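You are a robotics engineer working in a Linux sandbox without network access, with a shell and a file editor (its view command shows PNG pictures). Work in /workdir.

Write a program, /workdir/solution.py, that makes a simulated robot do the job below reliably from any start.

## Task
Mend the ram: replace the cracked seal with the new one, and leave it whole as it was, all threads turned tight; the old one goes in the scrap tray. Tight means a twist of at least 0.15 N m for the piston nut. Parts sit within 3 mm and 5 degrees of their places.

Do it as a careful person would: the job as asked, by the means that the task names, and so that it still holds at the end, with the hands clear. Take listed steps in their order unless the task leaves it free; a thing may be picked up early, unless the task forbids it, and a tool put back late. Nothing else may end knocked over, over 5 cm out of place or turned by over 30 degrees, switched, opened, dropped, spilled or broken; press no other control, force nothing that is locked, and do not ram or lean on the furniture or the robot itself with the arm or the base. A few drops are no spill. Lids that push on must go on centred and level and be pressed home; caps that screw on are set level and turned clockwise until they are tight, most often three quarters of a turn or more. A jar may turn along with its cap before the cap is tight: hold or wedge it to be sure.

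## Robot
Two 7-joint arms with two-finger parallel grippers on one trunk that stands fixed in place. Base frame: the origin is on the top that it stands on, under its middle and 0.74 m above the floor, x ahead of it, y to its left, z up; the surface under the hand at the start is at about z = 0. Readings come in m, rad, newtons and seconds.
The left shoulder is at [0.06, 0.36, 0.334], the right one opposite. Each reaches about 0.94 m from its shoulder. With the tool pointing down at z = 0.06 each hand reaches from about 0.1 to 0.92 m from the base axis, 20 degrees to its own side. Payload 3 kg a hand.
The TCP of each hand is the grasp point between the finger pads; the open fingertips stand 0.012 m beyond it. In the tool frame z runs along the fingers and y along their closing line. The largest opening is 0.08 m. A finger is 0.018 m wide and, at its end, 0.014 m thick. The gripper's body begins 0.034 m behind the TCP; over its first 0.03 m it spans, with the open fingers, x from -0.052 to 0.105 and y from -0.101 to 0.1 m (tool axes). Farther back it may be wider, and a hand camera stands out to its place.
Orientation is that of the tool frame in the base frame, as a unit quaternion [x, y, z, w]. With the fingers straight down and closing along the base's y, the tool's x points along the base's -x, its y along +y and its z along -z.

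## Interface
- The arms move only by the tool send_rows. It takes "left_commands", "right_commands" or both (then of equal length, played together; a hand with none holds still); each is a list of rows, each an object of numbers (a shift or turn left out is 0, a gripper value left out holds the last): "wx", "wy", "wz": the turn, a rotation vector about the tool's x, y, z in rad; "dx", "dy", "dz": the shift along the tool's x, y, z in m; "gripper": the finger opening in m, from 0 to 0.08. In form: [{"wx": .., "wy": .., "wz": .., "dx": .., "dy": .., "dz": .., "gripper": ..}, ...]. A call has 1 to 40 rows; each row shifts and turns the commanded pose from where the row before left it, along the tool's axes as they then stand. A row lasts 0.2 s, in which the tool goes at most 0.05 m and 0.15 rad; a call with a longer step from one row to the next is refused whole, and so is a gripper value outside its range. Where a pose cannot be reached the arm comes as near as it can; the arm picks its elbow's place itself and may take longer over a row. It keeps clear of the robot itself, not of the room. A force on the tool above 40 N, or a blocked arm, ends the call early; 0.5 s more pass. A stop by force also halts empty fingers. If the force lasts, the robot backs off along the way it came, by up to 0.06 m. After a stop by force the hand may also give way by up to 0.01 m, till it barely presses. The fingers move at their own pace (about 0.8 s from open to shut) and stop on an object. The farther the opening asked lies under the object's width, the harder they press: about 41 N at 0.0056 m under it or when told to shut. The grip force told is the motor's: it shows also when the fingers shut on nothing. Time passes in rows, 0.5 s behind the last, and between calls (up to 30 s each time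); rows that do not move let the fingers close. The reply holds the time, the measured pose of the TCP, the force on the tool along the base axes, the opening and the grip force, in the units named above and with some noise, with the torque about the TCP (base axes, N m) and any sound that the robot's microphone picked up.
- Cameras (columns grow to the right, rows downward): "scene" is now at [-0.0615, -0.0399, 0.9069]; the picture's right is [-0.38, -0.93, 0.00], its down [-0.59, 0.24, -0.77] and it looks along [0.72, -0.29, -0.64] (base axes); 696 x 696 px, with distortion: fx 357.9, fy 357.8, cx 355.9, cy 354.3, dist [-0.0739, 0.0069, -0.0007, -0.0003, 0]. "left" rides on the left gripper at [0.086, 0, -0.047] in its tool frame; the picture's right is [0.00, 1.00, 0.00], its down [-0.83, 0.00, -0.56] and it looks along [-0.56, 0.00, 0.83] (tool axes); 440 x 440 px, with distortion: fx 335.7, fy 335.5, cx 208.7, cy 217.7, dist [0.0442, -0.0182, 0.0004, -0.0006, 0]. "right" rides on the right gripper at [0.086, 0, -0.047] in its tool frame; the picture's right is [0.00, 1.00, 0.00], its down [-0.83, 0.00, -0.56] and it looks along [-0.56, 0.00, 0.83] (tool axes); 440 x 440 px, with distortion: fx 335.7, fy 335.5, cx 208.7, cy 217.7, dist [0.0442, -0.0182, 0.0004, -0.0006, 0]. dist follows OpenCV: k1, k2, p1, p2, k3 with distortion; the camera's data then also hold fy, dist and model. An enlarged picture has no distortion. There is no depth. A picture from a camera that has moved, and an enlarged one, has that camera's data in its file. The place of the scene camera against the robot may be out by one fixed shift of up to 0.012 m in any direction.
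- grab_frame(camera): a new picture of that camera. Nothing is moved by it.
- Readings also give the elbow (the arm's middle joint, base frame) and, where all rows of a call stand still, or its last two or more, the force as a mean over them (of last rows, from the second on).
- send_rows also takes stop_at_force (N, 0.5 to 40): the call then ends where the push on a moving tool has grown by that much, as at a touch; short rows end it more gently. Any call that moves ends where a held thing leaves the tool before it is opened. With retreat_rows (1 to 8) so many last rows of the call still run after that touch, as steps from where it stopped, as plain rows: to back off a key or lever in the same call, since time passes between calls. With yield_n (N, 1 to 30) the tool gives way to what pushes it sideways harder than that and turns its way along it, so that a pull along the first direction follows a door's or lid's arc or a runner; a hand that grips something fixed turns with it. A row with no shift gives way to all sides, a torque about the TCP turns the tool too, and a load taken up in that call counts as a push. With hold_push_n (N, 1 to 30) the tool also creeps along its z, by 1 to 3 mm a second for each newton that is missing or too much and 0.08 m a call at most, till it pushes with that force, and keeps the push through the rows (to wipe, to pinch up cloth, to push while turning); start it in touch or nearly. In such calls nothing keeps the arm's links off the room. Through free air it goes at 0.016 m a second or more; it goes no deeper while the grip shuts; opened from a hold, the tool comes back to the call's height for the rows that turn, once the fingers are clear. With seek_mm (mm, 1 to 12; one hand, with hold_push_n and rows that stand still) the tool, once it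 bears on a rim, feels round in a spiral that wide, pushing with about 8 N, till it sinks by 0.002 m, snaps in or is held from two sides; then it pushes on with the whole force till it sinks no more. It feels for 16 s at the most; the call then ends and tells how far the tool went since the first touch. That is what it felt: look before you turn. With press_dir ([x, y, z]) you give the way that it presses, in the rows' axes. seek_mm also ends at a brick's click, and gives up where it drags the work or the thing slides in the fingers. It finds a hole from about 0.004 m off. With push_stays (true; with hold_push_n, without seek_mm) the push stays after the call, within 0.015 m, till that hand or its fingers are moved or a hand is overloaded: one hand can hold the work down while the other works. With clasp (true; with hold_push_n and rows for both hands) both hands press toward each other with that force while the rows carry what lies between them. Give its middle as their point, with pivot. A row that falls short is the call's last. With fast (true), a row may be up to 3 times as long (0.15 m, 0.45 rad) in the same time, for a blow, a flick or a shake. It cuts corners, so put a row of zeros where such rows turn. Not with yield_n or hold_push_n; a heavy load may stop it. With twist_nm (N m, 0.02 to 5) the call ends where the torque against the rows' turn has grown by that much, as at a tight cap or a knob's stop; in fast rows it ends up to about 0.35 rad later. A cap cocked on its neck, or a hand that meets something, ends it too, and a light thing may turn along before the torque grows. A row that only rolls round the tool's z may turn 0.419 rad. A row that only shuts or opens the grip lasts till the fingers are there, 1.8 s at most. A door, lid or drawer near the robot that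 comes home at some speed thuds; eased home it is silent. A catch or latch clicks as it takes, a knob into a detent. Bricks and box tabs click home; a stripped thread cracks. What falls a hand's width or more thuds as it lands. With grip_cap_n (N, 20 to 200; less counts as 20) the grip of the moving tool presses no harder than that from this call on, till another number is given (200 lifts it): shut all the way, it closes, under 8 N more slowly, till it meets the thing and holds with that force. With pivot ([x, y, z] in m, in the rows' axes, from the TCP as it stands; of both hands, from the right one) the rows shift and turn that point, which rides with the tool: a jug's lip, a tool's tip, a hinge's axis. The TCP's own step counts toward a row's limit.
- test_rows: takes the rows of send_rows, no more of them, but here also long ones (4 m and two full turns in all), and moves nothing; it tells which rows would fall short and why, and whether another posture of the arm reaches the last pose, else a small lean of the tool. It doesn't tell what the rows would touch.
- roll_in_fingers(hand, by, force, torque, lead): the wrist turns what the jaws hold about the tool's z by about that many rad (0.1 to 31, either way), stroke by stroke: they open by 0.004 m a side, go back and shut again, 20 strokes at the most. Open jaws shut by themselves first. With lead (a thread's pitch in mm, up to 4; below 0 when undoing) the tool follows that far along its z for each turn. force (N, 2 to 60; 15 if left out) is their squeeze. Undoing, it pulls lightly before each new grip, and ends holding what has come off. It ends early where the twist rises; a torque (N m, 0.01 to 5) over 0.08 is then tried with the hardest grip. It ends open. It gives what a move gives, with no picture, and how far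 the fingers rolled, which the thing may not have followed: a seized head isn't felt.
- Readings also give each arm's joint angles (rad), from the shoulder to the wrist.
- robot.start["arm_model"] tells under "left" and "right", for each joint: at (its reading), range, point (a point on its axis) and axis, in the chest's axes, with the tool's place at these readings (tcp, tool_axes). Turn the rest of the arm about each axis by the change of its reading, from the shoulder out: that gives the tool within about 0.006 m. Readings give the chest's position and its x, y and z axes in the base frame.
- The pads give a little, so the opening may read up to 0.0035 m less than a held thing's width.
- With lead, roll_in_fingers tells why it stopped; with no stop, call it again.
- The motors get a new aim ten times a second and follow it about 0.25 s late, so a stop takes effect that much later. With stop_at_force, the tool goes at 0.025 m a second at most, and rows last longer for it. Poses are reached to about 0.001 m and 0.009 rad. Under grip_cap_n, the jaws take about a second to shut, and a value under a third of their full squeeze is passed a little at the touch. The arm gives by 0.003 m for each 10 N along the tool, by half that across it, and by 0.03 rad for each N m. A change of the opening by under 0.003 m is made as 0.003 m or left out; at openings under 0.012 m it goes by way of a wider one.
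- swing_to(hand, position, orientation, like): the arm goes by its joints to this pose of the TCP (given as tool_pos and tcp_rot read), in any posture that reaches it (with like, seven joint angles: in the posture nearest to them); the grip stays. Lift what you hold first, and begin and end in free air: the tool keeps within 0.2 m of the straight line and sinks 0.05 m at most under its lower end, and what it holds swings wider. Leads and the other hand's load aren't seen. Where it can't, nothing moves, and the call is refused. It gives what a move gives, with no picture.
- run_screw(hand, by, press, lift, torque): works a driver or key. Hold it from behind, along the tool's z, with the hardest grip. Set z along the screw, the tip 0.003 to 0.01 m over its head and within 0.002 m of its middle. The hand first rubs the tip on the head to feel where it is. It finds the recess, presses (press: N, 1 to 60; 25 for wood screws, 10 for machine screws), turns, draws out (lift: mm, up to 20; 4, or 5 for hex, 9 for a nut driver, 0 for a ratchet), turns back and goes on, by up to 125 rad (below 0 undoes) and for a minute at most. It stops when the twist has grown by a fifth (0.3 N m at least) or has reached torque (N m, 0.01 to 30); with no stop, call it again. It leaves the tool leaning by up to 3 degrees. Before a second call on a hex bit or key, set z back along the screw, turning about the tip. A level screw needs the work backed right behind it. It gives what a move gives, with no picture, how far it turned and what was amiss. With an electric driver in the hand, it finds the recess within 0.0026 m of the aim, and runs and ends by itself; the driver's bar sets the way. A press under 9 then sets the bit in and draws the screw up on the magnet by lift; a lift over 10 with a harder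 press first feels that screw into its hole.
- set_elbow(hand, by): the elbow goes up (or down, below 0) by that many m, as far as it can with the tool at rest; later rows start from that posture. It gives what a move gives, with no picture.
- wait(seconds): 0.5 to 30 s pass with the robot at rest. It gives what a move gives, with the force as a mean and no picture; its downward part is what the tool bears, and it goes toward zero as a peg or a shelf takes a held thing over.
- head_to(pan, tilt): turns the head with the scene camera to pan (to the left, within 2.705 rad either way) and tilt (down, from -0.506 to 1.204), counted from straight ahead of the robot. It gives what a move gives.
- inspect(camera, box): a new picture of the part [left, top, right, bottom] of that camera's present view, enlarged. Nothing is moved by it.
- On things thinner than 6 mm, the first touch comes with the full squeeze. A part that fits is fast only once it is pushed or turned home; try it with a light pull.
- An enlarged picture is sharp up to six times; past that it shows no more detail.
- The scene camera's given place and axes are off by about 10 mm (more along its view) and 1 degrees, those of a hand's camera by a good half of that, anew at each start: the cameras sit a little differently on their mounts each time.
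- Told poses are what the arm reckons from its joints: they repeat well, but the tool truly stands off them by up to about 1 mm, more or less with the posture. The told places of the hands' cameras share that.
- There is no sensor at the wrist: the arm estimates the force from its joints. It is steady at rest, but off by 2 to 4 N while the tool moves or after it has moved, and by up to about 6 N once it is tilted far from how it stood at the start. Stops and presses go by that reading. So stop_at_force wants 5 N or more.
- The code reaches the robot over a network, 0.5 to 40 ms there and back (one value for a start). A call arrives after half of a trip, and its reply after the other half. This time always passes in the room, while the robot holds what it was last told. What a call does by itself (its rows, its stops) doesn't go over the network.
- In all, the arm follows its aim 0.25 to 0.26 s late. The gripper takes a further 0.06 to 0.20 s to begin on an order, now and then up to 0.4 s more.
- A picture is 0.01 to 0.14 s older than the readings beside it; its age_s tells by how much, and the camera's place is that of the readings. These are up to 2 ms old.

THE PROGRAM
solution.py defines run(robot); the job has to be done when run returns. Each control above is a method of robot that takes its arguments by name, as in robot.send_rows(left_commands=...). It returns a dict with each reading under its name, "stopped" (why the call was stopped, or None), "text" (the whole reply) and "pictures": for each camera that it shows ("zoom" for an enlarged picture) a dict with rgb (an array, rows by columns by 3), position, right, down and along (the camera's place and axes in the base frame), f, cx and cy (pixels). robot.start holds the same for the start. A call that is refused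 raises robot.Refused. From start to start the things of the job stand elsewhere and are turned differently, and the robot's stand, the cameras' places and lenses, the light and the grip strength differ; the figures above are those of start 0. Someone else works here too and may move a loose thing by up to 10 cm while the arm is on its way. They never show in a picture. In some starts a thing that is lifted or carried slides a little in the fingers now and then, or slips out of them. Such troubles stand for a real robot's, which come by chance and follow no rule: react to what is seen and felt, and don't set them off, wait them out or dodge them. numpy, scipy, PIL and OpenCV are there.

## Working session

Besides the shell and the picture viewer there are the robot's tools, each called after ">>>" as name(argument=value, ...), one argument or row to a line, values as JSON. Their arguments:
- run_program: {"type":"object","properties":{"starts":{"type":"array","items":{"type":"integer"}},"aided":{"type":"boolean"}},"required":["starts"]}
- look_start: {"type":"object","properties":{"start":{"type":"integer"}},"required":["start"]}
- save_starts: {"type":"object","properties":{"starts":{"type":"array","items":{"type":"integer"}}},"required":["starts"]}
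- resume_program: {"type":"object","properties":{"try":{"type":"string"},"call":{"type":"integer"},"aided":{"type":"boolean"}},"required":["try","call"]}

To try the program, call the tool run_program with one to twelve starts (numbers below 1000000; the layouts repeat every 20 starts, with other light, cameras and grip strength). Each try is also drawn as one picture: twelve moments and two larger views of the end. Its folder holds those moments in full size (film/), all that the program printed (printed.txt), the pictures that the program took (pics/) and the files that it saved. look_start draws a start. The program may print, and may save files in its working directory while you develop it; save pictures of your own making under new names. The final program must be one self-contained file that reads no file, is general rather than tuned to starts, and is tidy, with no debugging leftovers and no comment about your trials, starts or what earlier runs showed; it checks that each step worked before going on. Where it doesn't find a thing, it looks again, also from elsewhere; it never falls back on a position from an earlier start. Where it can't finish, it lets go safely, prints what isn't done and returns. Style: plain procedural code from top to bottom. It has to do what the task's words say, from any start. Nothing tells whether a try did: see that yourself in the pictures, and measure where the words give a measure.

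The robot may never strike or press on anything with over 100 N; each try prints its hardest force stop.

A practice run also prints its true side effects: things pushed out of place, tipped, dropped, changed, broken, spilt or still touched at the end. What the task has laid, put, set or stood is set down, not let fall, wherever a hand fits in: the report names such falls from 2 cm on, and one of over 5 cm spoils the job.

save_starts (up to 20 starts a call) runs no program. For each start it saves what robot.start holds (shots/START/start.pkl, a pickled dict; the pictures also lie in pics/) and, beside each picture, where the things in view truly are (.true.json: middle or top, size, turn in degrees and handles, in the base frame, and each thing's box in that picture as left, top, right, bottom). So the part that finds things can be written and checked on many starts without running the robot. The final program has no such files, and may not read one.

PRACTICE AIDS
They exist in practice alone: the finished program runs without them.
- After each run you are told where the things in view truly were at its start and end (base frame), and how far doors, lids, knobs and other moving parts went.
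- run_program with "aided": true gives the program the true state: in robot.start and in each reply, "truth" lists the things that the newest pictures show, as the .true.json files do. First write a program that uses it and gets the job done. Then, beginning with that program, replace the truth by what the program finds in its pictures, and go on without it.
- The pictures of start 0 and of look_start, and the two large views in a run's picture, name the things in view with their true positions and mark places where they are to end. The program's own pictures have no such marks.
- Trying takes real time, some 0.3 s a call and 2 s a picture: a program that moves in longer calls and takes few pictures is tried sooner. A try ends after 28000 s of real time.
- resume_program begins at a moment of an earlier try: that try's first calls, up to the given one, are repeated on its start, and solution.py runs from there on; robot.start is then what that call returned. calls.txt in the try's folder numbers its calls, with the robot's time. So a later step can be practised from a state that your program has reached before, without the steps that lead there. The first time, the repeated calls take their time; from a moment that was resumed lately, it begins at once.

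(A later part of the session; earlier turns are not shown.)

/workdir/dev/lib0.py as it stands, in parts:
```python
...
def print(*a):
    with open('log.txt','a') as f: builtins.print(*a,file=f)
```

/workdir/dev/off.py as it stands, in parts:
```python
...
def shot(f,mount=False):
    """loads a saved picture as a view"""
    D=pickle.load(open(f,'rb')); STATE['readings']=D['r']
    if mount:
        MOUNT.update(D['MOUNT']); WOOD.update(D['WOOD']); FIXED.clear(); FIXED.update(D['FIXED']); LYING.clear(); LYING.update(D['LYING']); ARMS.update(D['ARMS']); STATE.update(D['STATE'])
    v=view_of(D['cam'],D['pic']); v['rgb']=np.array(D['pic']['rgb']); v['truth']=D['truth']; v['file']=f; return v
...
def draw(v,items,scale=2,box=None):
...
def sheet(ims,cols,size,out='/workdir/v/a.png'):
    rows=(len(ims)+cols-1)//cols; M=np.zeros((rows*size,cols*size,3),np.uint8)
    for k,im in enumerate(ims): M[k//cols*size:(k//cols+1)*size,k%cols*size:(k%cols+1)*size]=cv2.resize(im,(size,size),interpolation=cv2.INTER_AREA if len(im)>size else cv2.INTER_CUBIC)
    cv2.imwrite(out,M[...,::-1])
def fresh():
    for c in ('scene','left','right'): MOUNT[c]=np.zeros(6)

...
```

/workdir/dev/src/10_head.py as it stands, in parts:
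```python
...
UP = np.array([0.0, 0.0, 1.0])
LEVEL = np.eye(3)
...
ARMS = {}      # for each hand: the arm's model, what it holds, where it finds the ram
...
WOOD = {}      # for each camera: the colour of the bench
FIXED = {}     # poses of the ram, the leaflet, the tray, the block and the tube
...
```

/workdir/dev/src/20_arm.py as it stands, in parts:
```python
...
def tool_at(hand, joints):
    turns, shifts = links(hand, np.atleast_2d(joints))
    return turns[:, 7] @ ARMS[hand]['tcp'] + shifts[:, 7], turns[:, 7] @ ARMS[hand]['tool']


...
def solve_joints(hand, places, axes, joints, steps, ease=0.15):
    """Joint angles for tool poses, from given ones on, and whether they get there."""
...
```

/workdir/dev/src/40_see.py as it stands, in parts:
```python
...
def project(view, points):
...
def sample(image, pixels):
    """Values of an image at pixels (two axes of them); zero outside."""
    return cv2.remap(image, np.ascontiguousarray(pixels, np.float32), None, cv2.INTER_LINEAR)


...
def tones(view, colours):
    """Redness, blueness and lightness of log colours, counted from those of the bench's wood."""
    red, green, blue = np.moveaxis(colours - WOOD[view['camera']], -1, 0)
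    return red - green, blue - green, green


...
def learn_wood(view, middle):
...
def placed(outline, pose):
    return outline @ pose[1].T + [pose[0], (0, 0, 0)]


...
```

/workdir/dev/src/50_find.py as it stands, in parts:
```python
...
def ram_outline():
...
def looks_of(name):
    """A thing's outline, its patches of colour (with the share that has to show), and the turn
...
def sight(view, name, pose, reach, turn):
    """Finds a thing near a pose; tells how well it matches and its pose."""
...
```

```bash
cd /workdir && cut -c1-260 runs/017_start0/log.txt
```

```text
[   0.0] survey @0
[   2.9]  swing right ([ 0.1154 -0.8476  0.4071] tilt6)  -> True  p[ 0.1151 -0.8476  0.4074] op0.08 F[1.0, -1.9, 2.7] 
[   5.7]  swing left ([0.1153 0.8478 0.4069] tilt6)  -> True  p[0.115  0.8482 0.4067] op0.08 F[-0.3, -0.4, -0.5] 
[   7.0]  spot #1 ram -> None   5s
[  10.2]  spot #6 ram -> None   
[  12.1]  spot #7 ram -> ([ 0.5455 -0.0673 -0.0209] tilt1)   
[  12.1]  calibrate (#9) ([ 0.5455 -0.0673 -0.0209] tilt1) 0.0300 -> ([ 0.5437 -0.0539 -0.    ] tilt0)   
[  14.7]  spot #10 leaflet -> ([0.5912 0.1799 0.    ] tilt0)   
[  14.7]  spot #10 tray -> ([ 0.8255 -0.1026  0.    ] tilt0)   
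[  14.7]  spot #10 block -> ([ 0.6655 -0.0974  0.    ] tilt0)   5s
[  14.7]  spot #10 tube -> ([0.988 0.32  0.   ] tilt0)   
[  46.3]  calibrate (#16 #17 ..4) ([ 0.5437 -0.0539 -0.    ] tilt0) 0.0300 -> ([ 0.5491 -0.0593 -0.    ] tilt0)   
[  54.4]  swing right ([ 0.1154 -0.8476  0.4071] tilt6)  -> True  p[ 0.1159 -0.8474  0.4072] op0.08 F[0.6, -1.3, 1.1] 
[  85.4]  calibrate (#20 #21 ..4) ([ 0.5491 -0.0593 -0.    ] tilt0) 0.0300 -> ([ 0.549 -0.06  -0.   ] tilt0)   
[  92.9]  swing left ([0.1153 0.8478 0.4069] tilt6)  -> True  p[0.1148 0.8479 0.407 ] op0.08 F[0.2, -0.1, 0.0] 
[  94.0]  calibrate (#25) ([ 0.549 -0.06  -0.   ] tilt0) 0.0003 -> ([ 0.549  -0.0601 -0.    ] tilt0)   
[  95.5]  spot #26 leaflet -> ([0.5931 0.1792 0.    ] tilt0)   
[  95.5]  spot #26 tray -> ([ 0.8264 -0.1088  0.    ] tilt0)   
[  95.5]  spot #26 block -> None   5s
[  95.5]  spot #26 tube -> ([1.004 0.304 0.   ] tilt0)   
[  95.5]  search new seal [ 0.549 -0.06  -0.   ] @69
[  99.5]    find_flat (#33) new seal [ 0.5203 -0.1834  0.005 ] -> (0.9278 ([ 0.5201 -0.1833  0.005 ] tilt0)) TRUE [0.52, -0.183, 0.005] y-76.0 t0  
[  99.5]   find_lying (#33) new seal [ 0.549 -0.06   0.   ] -> (0.9278 ([ 0.5201 -0.1833  0.005 ] tilt0)) TRUE [0.52, -0.183, 0.005] y-76.0 t0  
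[ 115.3]     find_flat (#34 #35) new seal [ 0.5193 -0.1821  0.005 ] -> (0.9472 ([ 0.519  -0.1821  0.0051] tilt0)) TRUE [0.52, -0.183, 0.005] y-76.0 t0  
[ 115.3]    find_lying (#34 #35) new seal [ 0.5201 -0.1833  0.005 ] -> (0.9472 ([ 0.519  -0.1821  0.0051] tilt0)) TRUE [0.52, -0.183, 0.005] y-76.0 t0  
[ 115.3]   look_closely new seal [ 0.5201 -0.1833  0.005 ] -> True TRUE [0.52, -0.183, 0.005] y-76.0 t0  12s
[ 115.3]  search -> None TRUE [0.52, -0.183, 0.005] y-76.0 t0  16s
[ 115.3] survey -> None   110s
[ 115.3] strip piston nut @80
[ 123.1]   swing right ([ 0.1154 -0.8476  0.4071] tilt6)  -> True  p[ 0.1155 -0.848   0.4073] op0.08 F[0.6, -2.6, 1.0] 4s
[ 132.7]  first_reached (<left c0.2 az90 l0 [ 0.549  -0.06    0.1655]> <left c0.2 az150 l0 [ 0.549  -0.06    0.1655]> ..6) 0.0330 -> <left c0.2 az90 l0 [ 0.549  -0.06    0.1655]>   13s
[ 132.7]  find_rod #36 -> ([ 0.5486 -0.0599  0.    ] tilt0)   
[ 132.7]  find_on_rod #36 piston nut ([ 0.5486 -0.0599  0.    ] tilt0) -> (0.9386 ([ 0.5486 -0.0604  0.1577] tilt0)) TRUE [0.55, -0.06, 0.157] y0.0 t0  
[ 137.8]  close_on left piston nut ([ 0.5486 -0.0599  0.1575] tilt0) -> True TRUE [0.55, -0.06, 0.157] y0.0 t0 p[ 0.5502 -0.06    0.1657] op0.0184 F[2.8, 0.0, 0.7] 7s
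[ 201.2]    #93 roll_in_fingers: fingers rolled: -15.708 | strokes: 6
[ 274.9]    #94 roll_in_fingers: fingers rolled: -15.708 | strokes: 6
[ 333.2]    #95 roll_in_fingers: fingers rolled: -12.566 | strokes: 5 | stopped: it has come off its thread and is still held
[ 335.8]  park left None @97
[ 335.8]    TRAVEL FAILED left [0.6601 0.06   0.0652] [ 0.4717  0.7354 -0.0096  1.7071  0.0173  0.7023  0.9744] at [ 0.5499 -0.0595  0.1956] [ 1.229  0.506 -0.579  1.831  0.353  0.89   2.073]
[ 335.8]    TRAVEL FAILED left [ 0.3901 -0.09    0.0652] [ 1.3252  0.5226 -0.3622  2.1655  0.3806  0.5134  1.1955] at [ 0.5499 -0.0595  0.1956] [ 1.229  0.506 -0.579  1.831  0.353  0.89   2.073]
[ 335.8]    TRAVEL FAILED left [0.6601 0.06   0.0652] [ 0.4635  0.7361 -0.      1.7051  0.004   0.7054  0.4598] at [ 0.5499 -0.0595  0.1956] [ 1.229  0.506 -0.579  1.831  0.353  0.89   2.073]
[ 335.8]    TRAVEL FAILED left [ 0.3901 -0.06    0.0652] [ 1.3778  0.4904 -0.4326  2.247   0.4501  0.4856  1.1101] at [ 0.5499 -0.0595  0.1956] [ 1.229  0.506 -0.579  1.831  0.353  0.89   2.073]
[ 335.8]    TRAVEL FAILED left [ 0.3901 -0.09    0.0652] [ 1.2918  0.5168 -0.3309  2.1656  0.3445  0.5113  0.6972] at [ 0.5499 -0.0595  0.1956] [ 1.229  0.506 -0.579  1.831  0.353  0.89   2.073]
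[ 335.8]    TRAVEL FAILED left [0.6901 0.03   0.0652] [ 0.3668  0.8546  0.1419  1.493  -0.1444  0.8093  0.5601] at [ 0.5499 -0.0595  0.1956] [ 1.229  0.506 -0.579  1.831  0.353  0.89   2.073]
[ 335.8]    TRAVEL FAILED left [ 0.3901 -0.06    0.0652] [ 1.3551  0.4858 -0.4119  2.2469  0.424   0.4844  0.6051] at [ 0.5499 -0.0595  0.1956] [ 1.229  0.506 -0.579  1.831  0.353  0.89   2.073]
[ 335.8]    TRAVEL FAILED left [0.69   0.0601 0.0652] [ 0.5839  0.8156 -0.1653  1.5712  0.1811  0.7702  1.3858] at [ 0.5499 -0.0595  0.1956] [ 1.229  0.506 -0.579  1.831  0.353  0.89   2.073]
[ 335.8]   first_reached (<left c1.5 az-150 l0 [0.6601 0.06   0.0152]> <left c1.6 az-150 l0 [ 0.3901 -0.09    0.0152]> ..396) -> None   
[ 338.3] park left @98
[ 338.3]   TRAVEL FAILED left [0.6601 0.06   0.0652] [ 0.4717  0.7354 -0.0096  1.7071  0.0173  0.7023  0.9744] at [ 0.5498 -0.0595  0.1955] [ 1.229  0.506 -0.579  1.831  0.353  0.89   2.073]
[ 338.3]   TRAVEL FAILED left [ 0.3901 -0.09    0.0652] [ 1.3252  0.5226 -0.3622  2.1655  0.3806  0.5134  1.1955] at [ 0.5498 -0.0595  0.1955] [ 1.229  0.506 -0.579  1.831  0.353  0.89   2.073]
[ 338.3]   TRAVEL FAILED left [0.6601 0.06   0.0652] [ 0.4635  0.7361 -0.      1.7051  0.004   0.7054  0.4598] at [ 0.5498 -0.0595  0.1955] [ 1.229  0.506 -0.579  1.831  0.353  0.89   2.073]
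[ 338.3]   TRAVEL FAILED left [ 0.3901 -0.06    0.0652] [ 1.3778  0.4904 -0.4326  2.247   0.4501  0.4856  1.1101] at [ 0.5498 -0.0595  0.1955] [ 1.229  0.506 -0.579  1.831  0.353  0.89   2.073]
[ 338.3]   TRAVEL FAILED left [ 0.3901 -0.09    0.0652] [ 1.2918  0.5168 -0.3309  2.1656  0.3445  0.5113  0.6972] at [ 0.5498 -0.0595  0.1955] [ 1.229  0.506 -0.579  1.831  0.353  0.89   2.073]
[ 338.3]   TRAVEL FAILED left [0.6901 0.03   0.0652] [ 0.3668  0.8546  0.1419  1.493  -0.1444  0.8093  0.5601] at [ 0.5498 -0.0595  0.1955] [ 1.229  0.506 -0.579  1.831  0.353  0.89   2.073]
[ 338.3]   TRAVEL FAILED left [ 0.3901 -0.06    0.0652] [ 1.3551  0.4858 -0.4119  2.2469  0.424   0.4844  0.6051] at [ 0.5498 -0.0595  0.1955] [ 1.229  0.506 -0.579  1.831  0.353  0.89   2.073]
[ 338.3]   TRAVEL FAILED left [0.69   0.0601 0.0652] [ 0.5839  0.8156 -0.1653  1.5712  0.1811  0.7702  1.3858] at [ 0.5498 -0.0595  0.1955] [ 1.229  0.506 -0.579  1.831  0.353  0.89   2.073]
[ 338.3]  first_reached (<left c1.5 az-150 l0 [0.6601 0.06   0.0152]> <left c1.6 az-150 l0 [ 0.3901 -0.09    0.0152]> ..396) -> None   
[ 338.3] END 348s real 98 calls 36 pictures
```

```bash
cd /workdir && ls runs/017_start0/*.pkl | xargs -n1 basename | tr '\n' ' '; cat > dev/t18.py <<'E'
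exec(open('/workdir/dev/off.py').read())
R='runs/017_start0/'
v=shot(glob.glob(R+'s036*')[0],True)
j=np.array([1.229,0.506,-0.579,1.831,0.353,0.89,2.073]); p,a=tool_at('left',j); print(ARMS['left']['high'],p)
print(solve_joints('left',p,a,[j],4,0.02), solve_joints('left',p+UP*0.03,a,[j],4,0.02), solve_joints('left',p+UP*0.03,a,[j],8,0.02))
ims=[]
for k in (2,3,4,5,8):
    v=shot(glob.glob(R+f's{k:03d}*')[0],True); FIXED.clear()
    q,p=sight(v,'ram',(np.array([0.55,-0.06,0]),LEVEL),0.02,0.12); print(k,q,p and p[0],v['focal'])
    ims.append(draw(v,[placed(ram_outline(),p)] if p else [],1))
ims.append(shot(glob.glob(R+'s001*')[0])['rgb'])
sheet(ims,3,640)
E
python dev/t18.py
```

```text
s001_overview.pkl s002_spot.pkl s003_spot.pkl s004_spot.pkl s005_spot.pkl s006_overview.pkl s007_overview.pkl s008_spot.pkl s009_find_ram.pkl s010_overview.pkl s011_spot.pkl s012_spot.pkl s013_spot.pkl s014_spot.pkl s015_spot.pkl s016_calibrate_hand.pkl s017_calibrate_hand.pkl s018_calibrate_hand.pkl s019_calibrate_hand.pkl s020_calibrate_hand.pkl s021_calibrate_hand.pkl s022_calibrate_hand.pkl s023_calibrate_hand.pkl s024_overview.pkl s025_survey.pkl s026_overview.pkl s027_spot.pkl s028_spot.pkl s029_spot.pkl s030_spot.pkl s031_spot.pkl s032_overview.pkl s033_search.pkl s034_views_of.pkl s035_views_of.pkl s036_over_rod.pkl [2.862 1.728 2.862 3.037 2.862 3.124 2.077] [[ 0.55  -0.06   0.196]]
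(array([[ 1.241,  0.51 , -0.593,  1.83 ,  0.363,  0.892,  2.047]]), array([False])) (array([[ 1.263,  0.469, -0.622,  1.812,  0.335,  0.949,  2.047]]), array([False])) (array([[ 1.282,  0.475, -0.645,  1.812,  0.349,  0.952,  2.047]]), array([False]))
2 0.7013888888888888 [ 0.554 -0.069 -0.015] [2128.6 2128.6]
3 0.7013888888888888 [ 0.553 -0.069 -0.014] [2128.6 2128.6]
4 0.7083333333333334 [ 0.554 -0.069 -0.014] [2128.6 2128.6]
5 0.6944444444444444 [ 0.554 -0.069 -0.015] [2123.4 2123.4]
8 0.9319526627218935 [ 0.546 -0.067 -0.021] [2027.6 2027.6]
```

View /workdir/v/a.png

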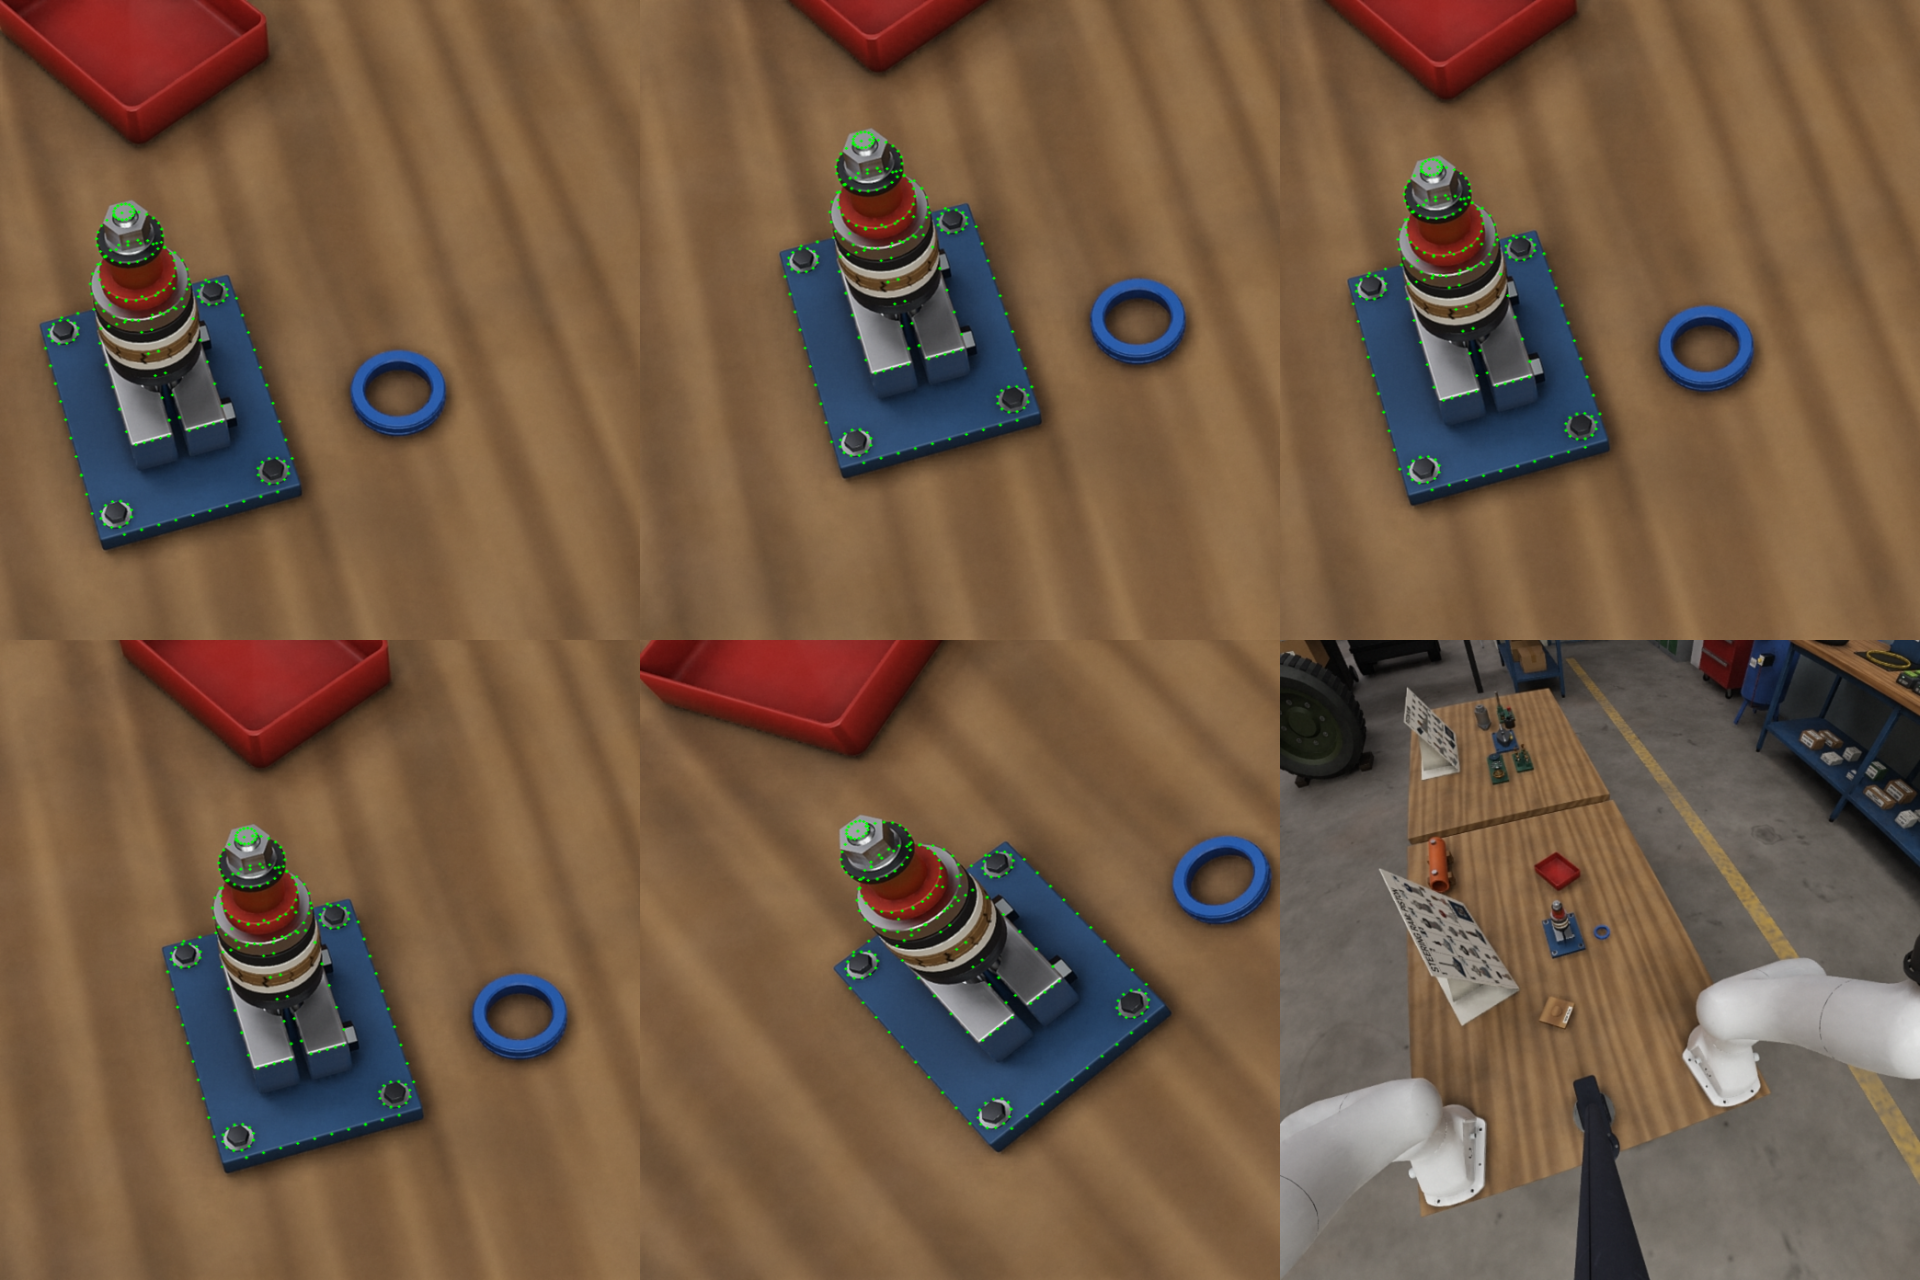

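```bash
cd /workdir && cat > dev/t18.py <<'E'
exec(open('/workdir/dev/off.py').read())
R='runs/017_start0/'
for k in (2,8,9,25):
    v=shot(glob.glob(R+f's{k:03d}*')[0],True); FIXED.clear()
    q,p=sight(v,'ram',(np.array([0.55,-0.06,0]),LEVEL),0.02,0.12)
    pts=p[0]+looks_of('ram')[1][0][1]@p[1].T
    r,b,l=tones(v,sample(v['colours'],project(v,pts)[None])[0]); print(k,q,WOOD['scene'],b-r)
for f in (R+'s001_overview.pkl',R+'s006_overview.pkl',R+'s007_overview.pkl','ds/0/s001_run.pkl'):
    v=shot(f); fresh(); learn_wood(v,np.array([0.35,-0.1,0])); print(f,WOOD['scene'],v['axes'][:,2],v['rgb'].mean((0,1)))
ims=[]
for k in (1,6,26,28,29,30):
    v=shot(glob.glob(R+f's{k:03d}*')[0],True); ims.append(v['rgb'])
sheet(ims,3,640)
E
python dev/t18.py
```

```text
2 0.7013888888888888 [4.926 4.67  4.332] [1.37  1.282 1.336 1.26  1.292 1.247 1.291 1.263 1.321 1.298]
8 0.9319526627218935 [4.909 4.653 4.314] [1.369 1.273 1.333 1.253 1.297 1.25  1.284 1.253 1.308 1.276]
9 0.9464285714285714 [4.909 4.653 4.314] [1.281 1.163 1.331 1.261 1.296 1.255 1.292 1.261 1.311 1.298]
25 0.9572649572649572 [4.909 4.653 4.314] [1.266 1.15  1.334 1.276 1.297 1.252 1.293 1.275 1.326 1.294]
runs/017_start0/s001_overview.pkl [4.926 4.67  4.332] [ 0.476 -0.147 -0.867] [107.03   95.956  85.02 ]
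runs/017_start0/s006_overview.pkl [4.92  4.664 4.325] [ 0.488  0.099 -0.867] [111.949 100.417  88.7  ]
runs/017_start0/s007_overview.pkl [4.909 4.653 4.314] [ 0.348 -0.356 -0.867] [112.634 101.288  90.056]
ds/0/s001_run.pkl [4.929 4.671 4.332] [ 0.473 -0.146 -0.869] [106.974  95.892  84.938]
```

View /workdir/v/a.png

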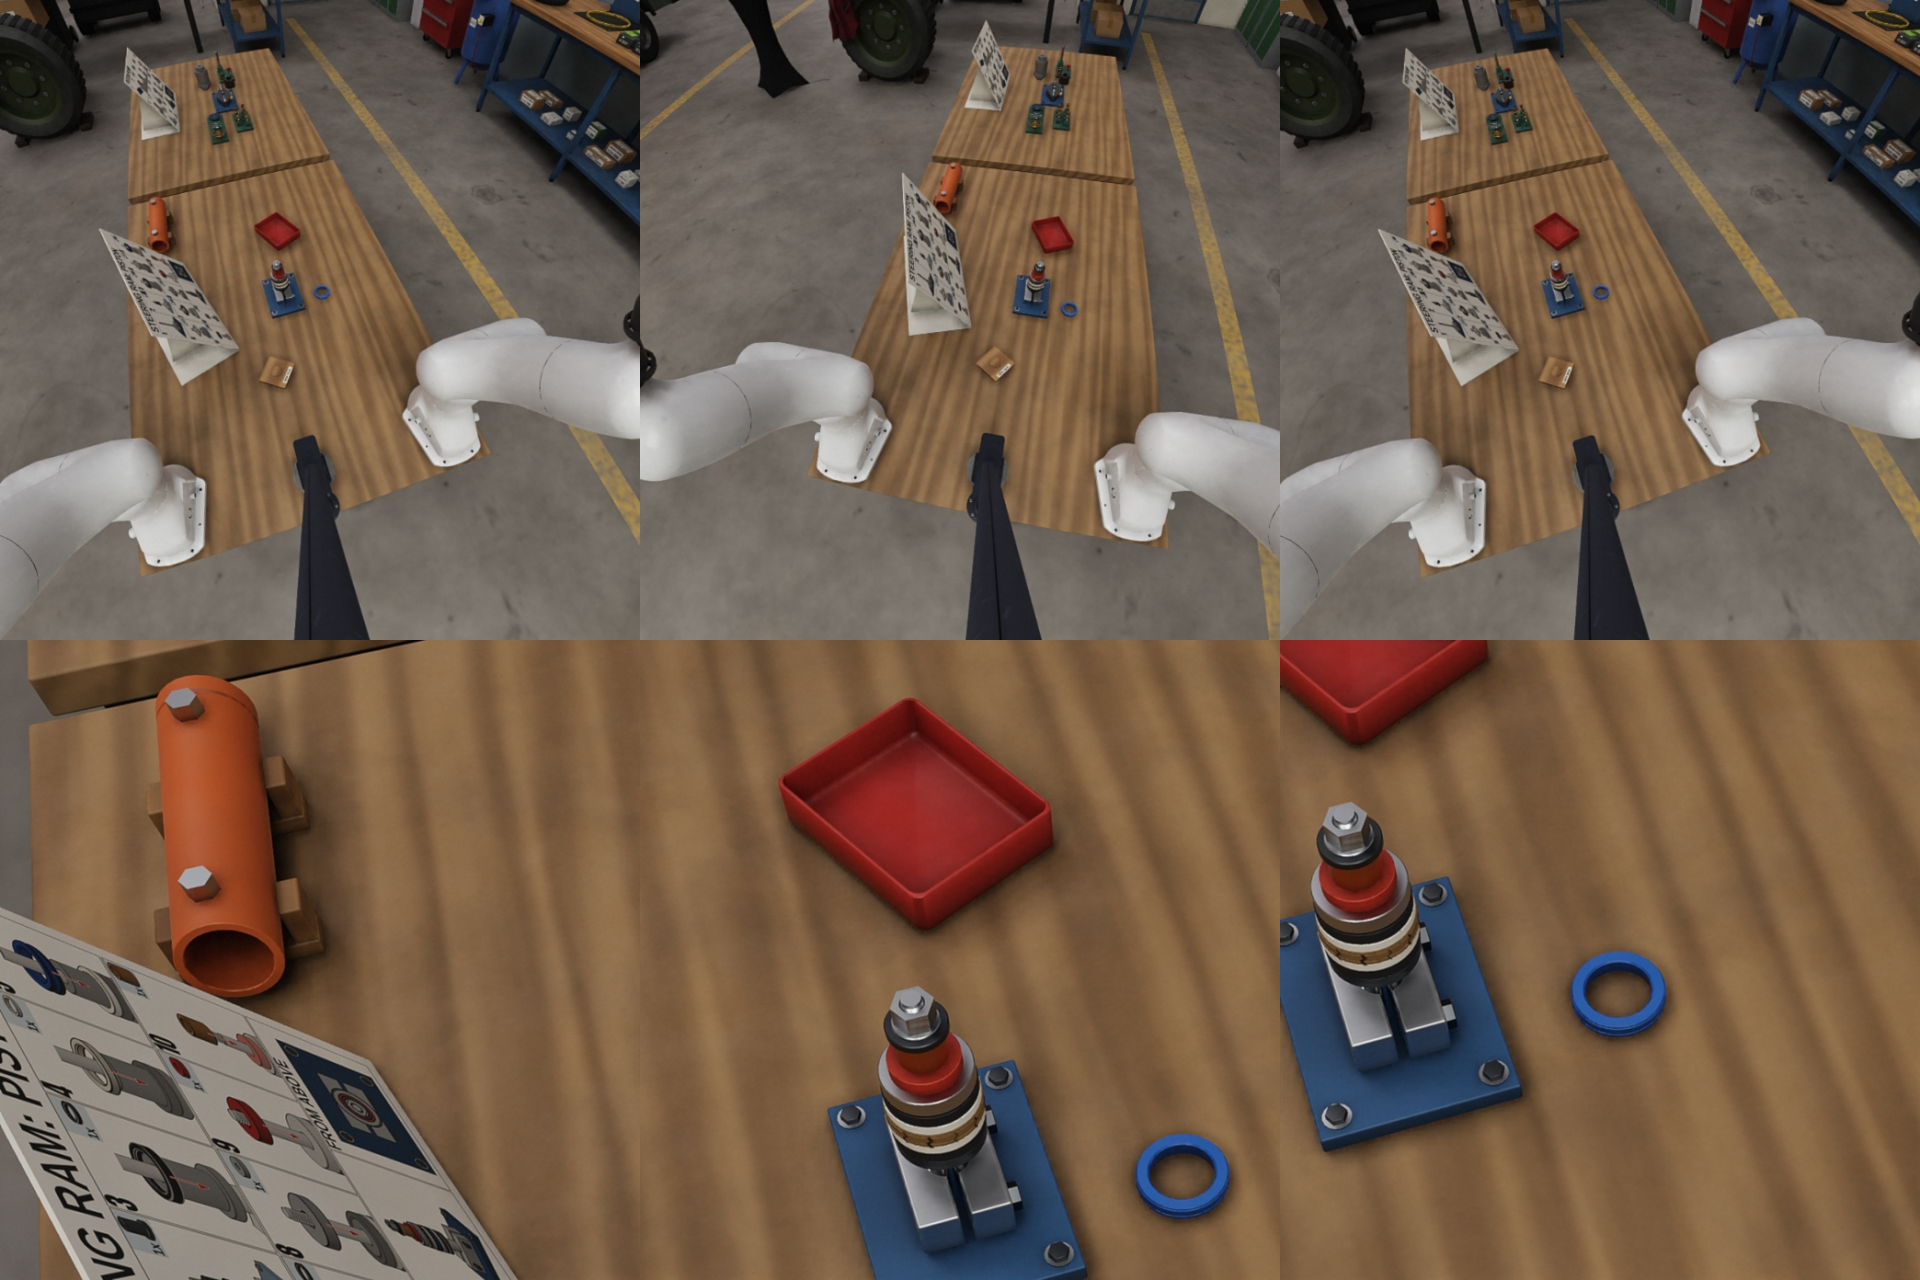

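```bash
cd /workdir && ls && wc -l dev/src/* && cat dev/mk.sh && cat dev/hooks.py
```

```text
dev
ds
mont.py
pics
pk.py
runs
shots
solution.py
start0
v
  232 dev/src/10_head.py
  134 dev/src/20_arm.py
  193 dev/src/30_move.py
  257 dev/src/40_see.py
  310 dev/src/50_find.py
  232 dev/src/60_handle.py
  326 dev/src/70_job.py
 1684 total
#!/bin/bash
# mk.sh [final|dev] extra...
cd /workdir/dev; m=$1; shift
if [ $m = final ]; then cat src/*.py > ../solution.py; else cat src/*.py hooks.py "$@" > ../solution.py; fi
python -m py_compile ../solution.py && wc -l ../solution.py; rm -rf ../__pycache__


# ======== development hooks
import pickle, builtins, time, traceback
np.set_printoptions(precision=4, suppress=True, linewidth=200)
DEV = dict(n=0, truth={}, t0=time.time())
def log(*a):
    with open('log.txt', 'a') as f: builtins.print(f"[{STATE.get('readings',{}).get('time',0):6.1f}]", *a, file=f)
def note(*a): log(*a)
_call = call
def call(control, **arguments):
    try: r = _call(control, **arguments)
    except STATE['robot'].Refused as e:
        log('REFUSED', control, str(e)[:200]); raise
    DEV['calls'] = DEV.get('calls', 0) + 1
    for t in r.get('truth', []):
        if t['name'] in ('guide ring', 'backing ring') and 0.065 < t['centre'][2] < 0.083 and 'ram' in FIXED and np.linalg.norm(np.array(t['centre'][:2]) - FIXED['ram'][0][:2]) < 0.02: continue
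        DEV['truth'][t['name']] = t
    DEV['last truth'] = r.get('truth', [])
    extra = ' | '.join(l for l in r['text'].split('\n') if l.startswith(('stopped', 'heard', 'fingers', 'strokes')) or 'short' in l)
    if extra: log(f"   #{DEV['calls']} {control}: {extra[:330]}")
    return r
_view_of = view_of
def view_of(camera, shot):
    import sys
    DEV['n'] += 1; v = _view_of(camera, shot); f = sys._getframe(2); tag = f.f_code.co_name
    if tag in ('look_round', 'close_up'): tag = f.f_back.f_code.co_name
    tag = tag.strip('<>')
    v['n'] = DEV['n']
    pickle.dump(dict(pic=shot, cam=camera, r={k: x for k, x in STATE['readings'].items() if k != 'pictures'}, truth=DEV.get('last truth', []),
                     FIXED=FIXED, LYING=LYING, MOUNT=MOUNT, WOOD=WOOD, ARMS=ARMS, STATE={k: x for k, x in STATE.items() if k not in ('robot', 'readings', 'free')}),
                open(f"s{DEV['n']:03d}_{tag}.pkl", 'wb'))
    return v
def brief(x):
    if isinstance(x, (bool, np.bool_, str, int, type(None))): return str(x)
    if isinstance(x, (float, np.floating)): return f'{x:.4f}'
    if isinstance(x, np.ndarray): return str(x) if x.shape == (3,) else (f'tilt{np.degrees(tilt_of(x)):.0f}' if x.shape == (3, 3) else '')
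    if isinstance(x, dict): return (f"<{x['hand']} c{x['cost']:.1f} az{np.degrees(bearing(x['pose'][1][:,0])):.0f} l{np.degrees(np.arccos(np.clip(-x['pose'][1][2,2],-1,1))):.0f} {x['pose'][0]}>" if 'away' in x else f"#{x['n']}" if 'n' in x else '')
    if isinstance(x, (list, tuple)): return '(' + ' '.join(brief(y) for y in x[:2]) + (f' ..{len(x)})' if len(x) > 2 else ')')
    return ''
def true_of(name):
    t = DEV['truth'].get(name)
    return f"TRUE {t['centre']} y{t['yaw']} t{t.get('tilt')}" if t and 'centre' in t else ''
DEV['depth'] = 0
def traced(name, enter=False):
    f = globals()[name]
    def g(*a, **k):
        if enter: log(' ' * DEV['depth'] + name, *[brief(x) for x in a], f"@{DEV.get('calls', 0)}")
        t = time.time(); DEV['depth'] += 1
        try: r = f(*a, **k)
        finally: DEV['depth'] -= 1
        part = [x for x in a if isinstance(x, str) and x in PARTS]; hand = [x for x in a if isinstance(x, str) and x in OTHER]
        if hand and not part and ARMS[hand[0]]['holds']: part = [ARMS[hand[0]]['holds'][0]]
        rd = STATE['readings']
        log(' ' * DEV['depth'] + name, *([] if enter else [brief(x) for x in a[:3]]), '->', brief(r), true_of(part[0]) if part else '',
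            f"p{pose_of(hand[0])[0]} op{opening_of(hand[0])} F{rd[hand[0] + '_contact_force']}" if hand else '', f'{time.time()-t:.0f}s' if time.time() - t > 3 else '')
        return r
    globals()[name] = g
for _n in ('swing', 'find_flat', 'find_lying', 'find_held', 'find_on_rod', 'find_rod', 'close_on', 'lower', 'first_reached', 'set_down', 'spot', 'calibrate', 'tray_grip', 'is_seated', 'thread_on', 'line_up', 'screw_tight', 'look_closely'): traced(_n)
for _n in ('survey', 'strip', 'mount', 'scrap_old_seal', 'search', 'recover', 'shift', 'pick', 'park', 'put_on', 'pull_off', 'over_tray'): traced(_n, True)
_travel = travel
def travel(hand, goal, joints):
    r = _travel(hand, goal, joints)
    if not r: log(' ' * DEV['depth'] + 'TRAVEL FAILED', hand, goal[0], joints, 'at', pose_of(hand)[0], joints_of(hand))
    return r
_run = run
def run(robot):
    try: _run(robot)
    except Exception:
        log(traceback.format_exc()); builtins.print(traceback.format_exc()[-600:])
    log('END', f'{time.time()-DEV["t0"]:.0f}s real', DEV.get('calls'), 'calls', DEV['n'], 'pictures')
```

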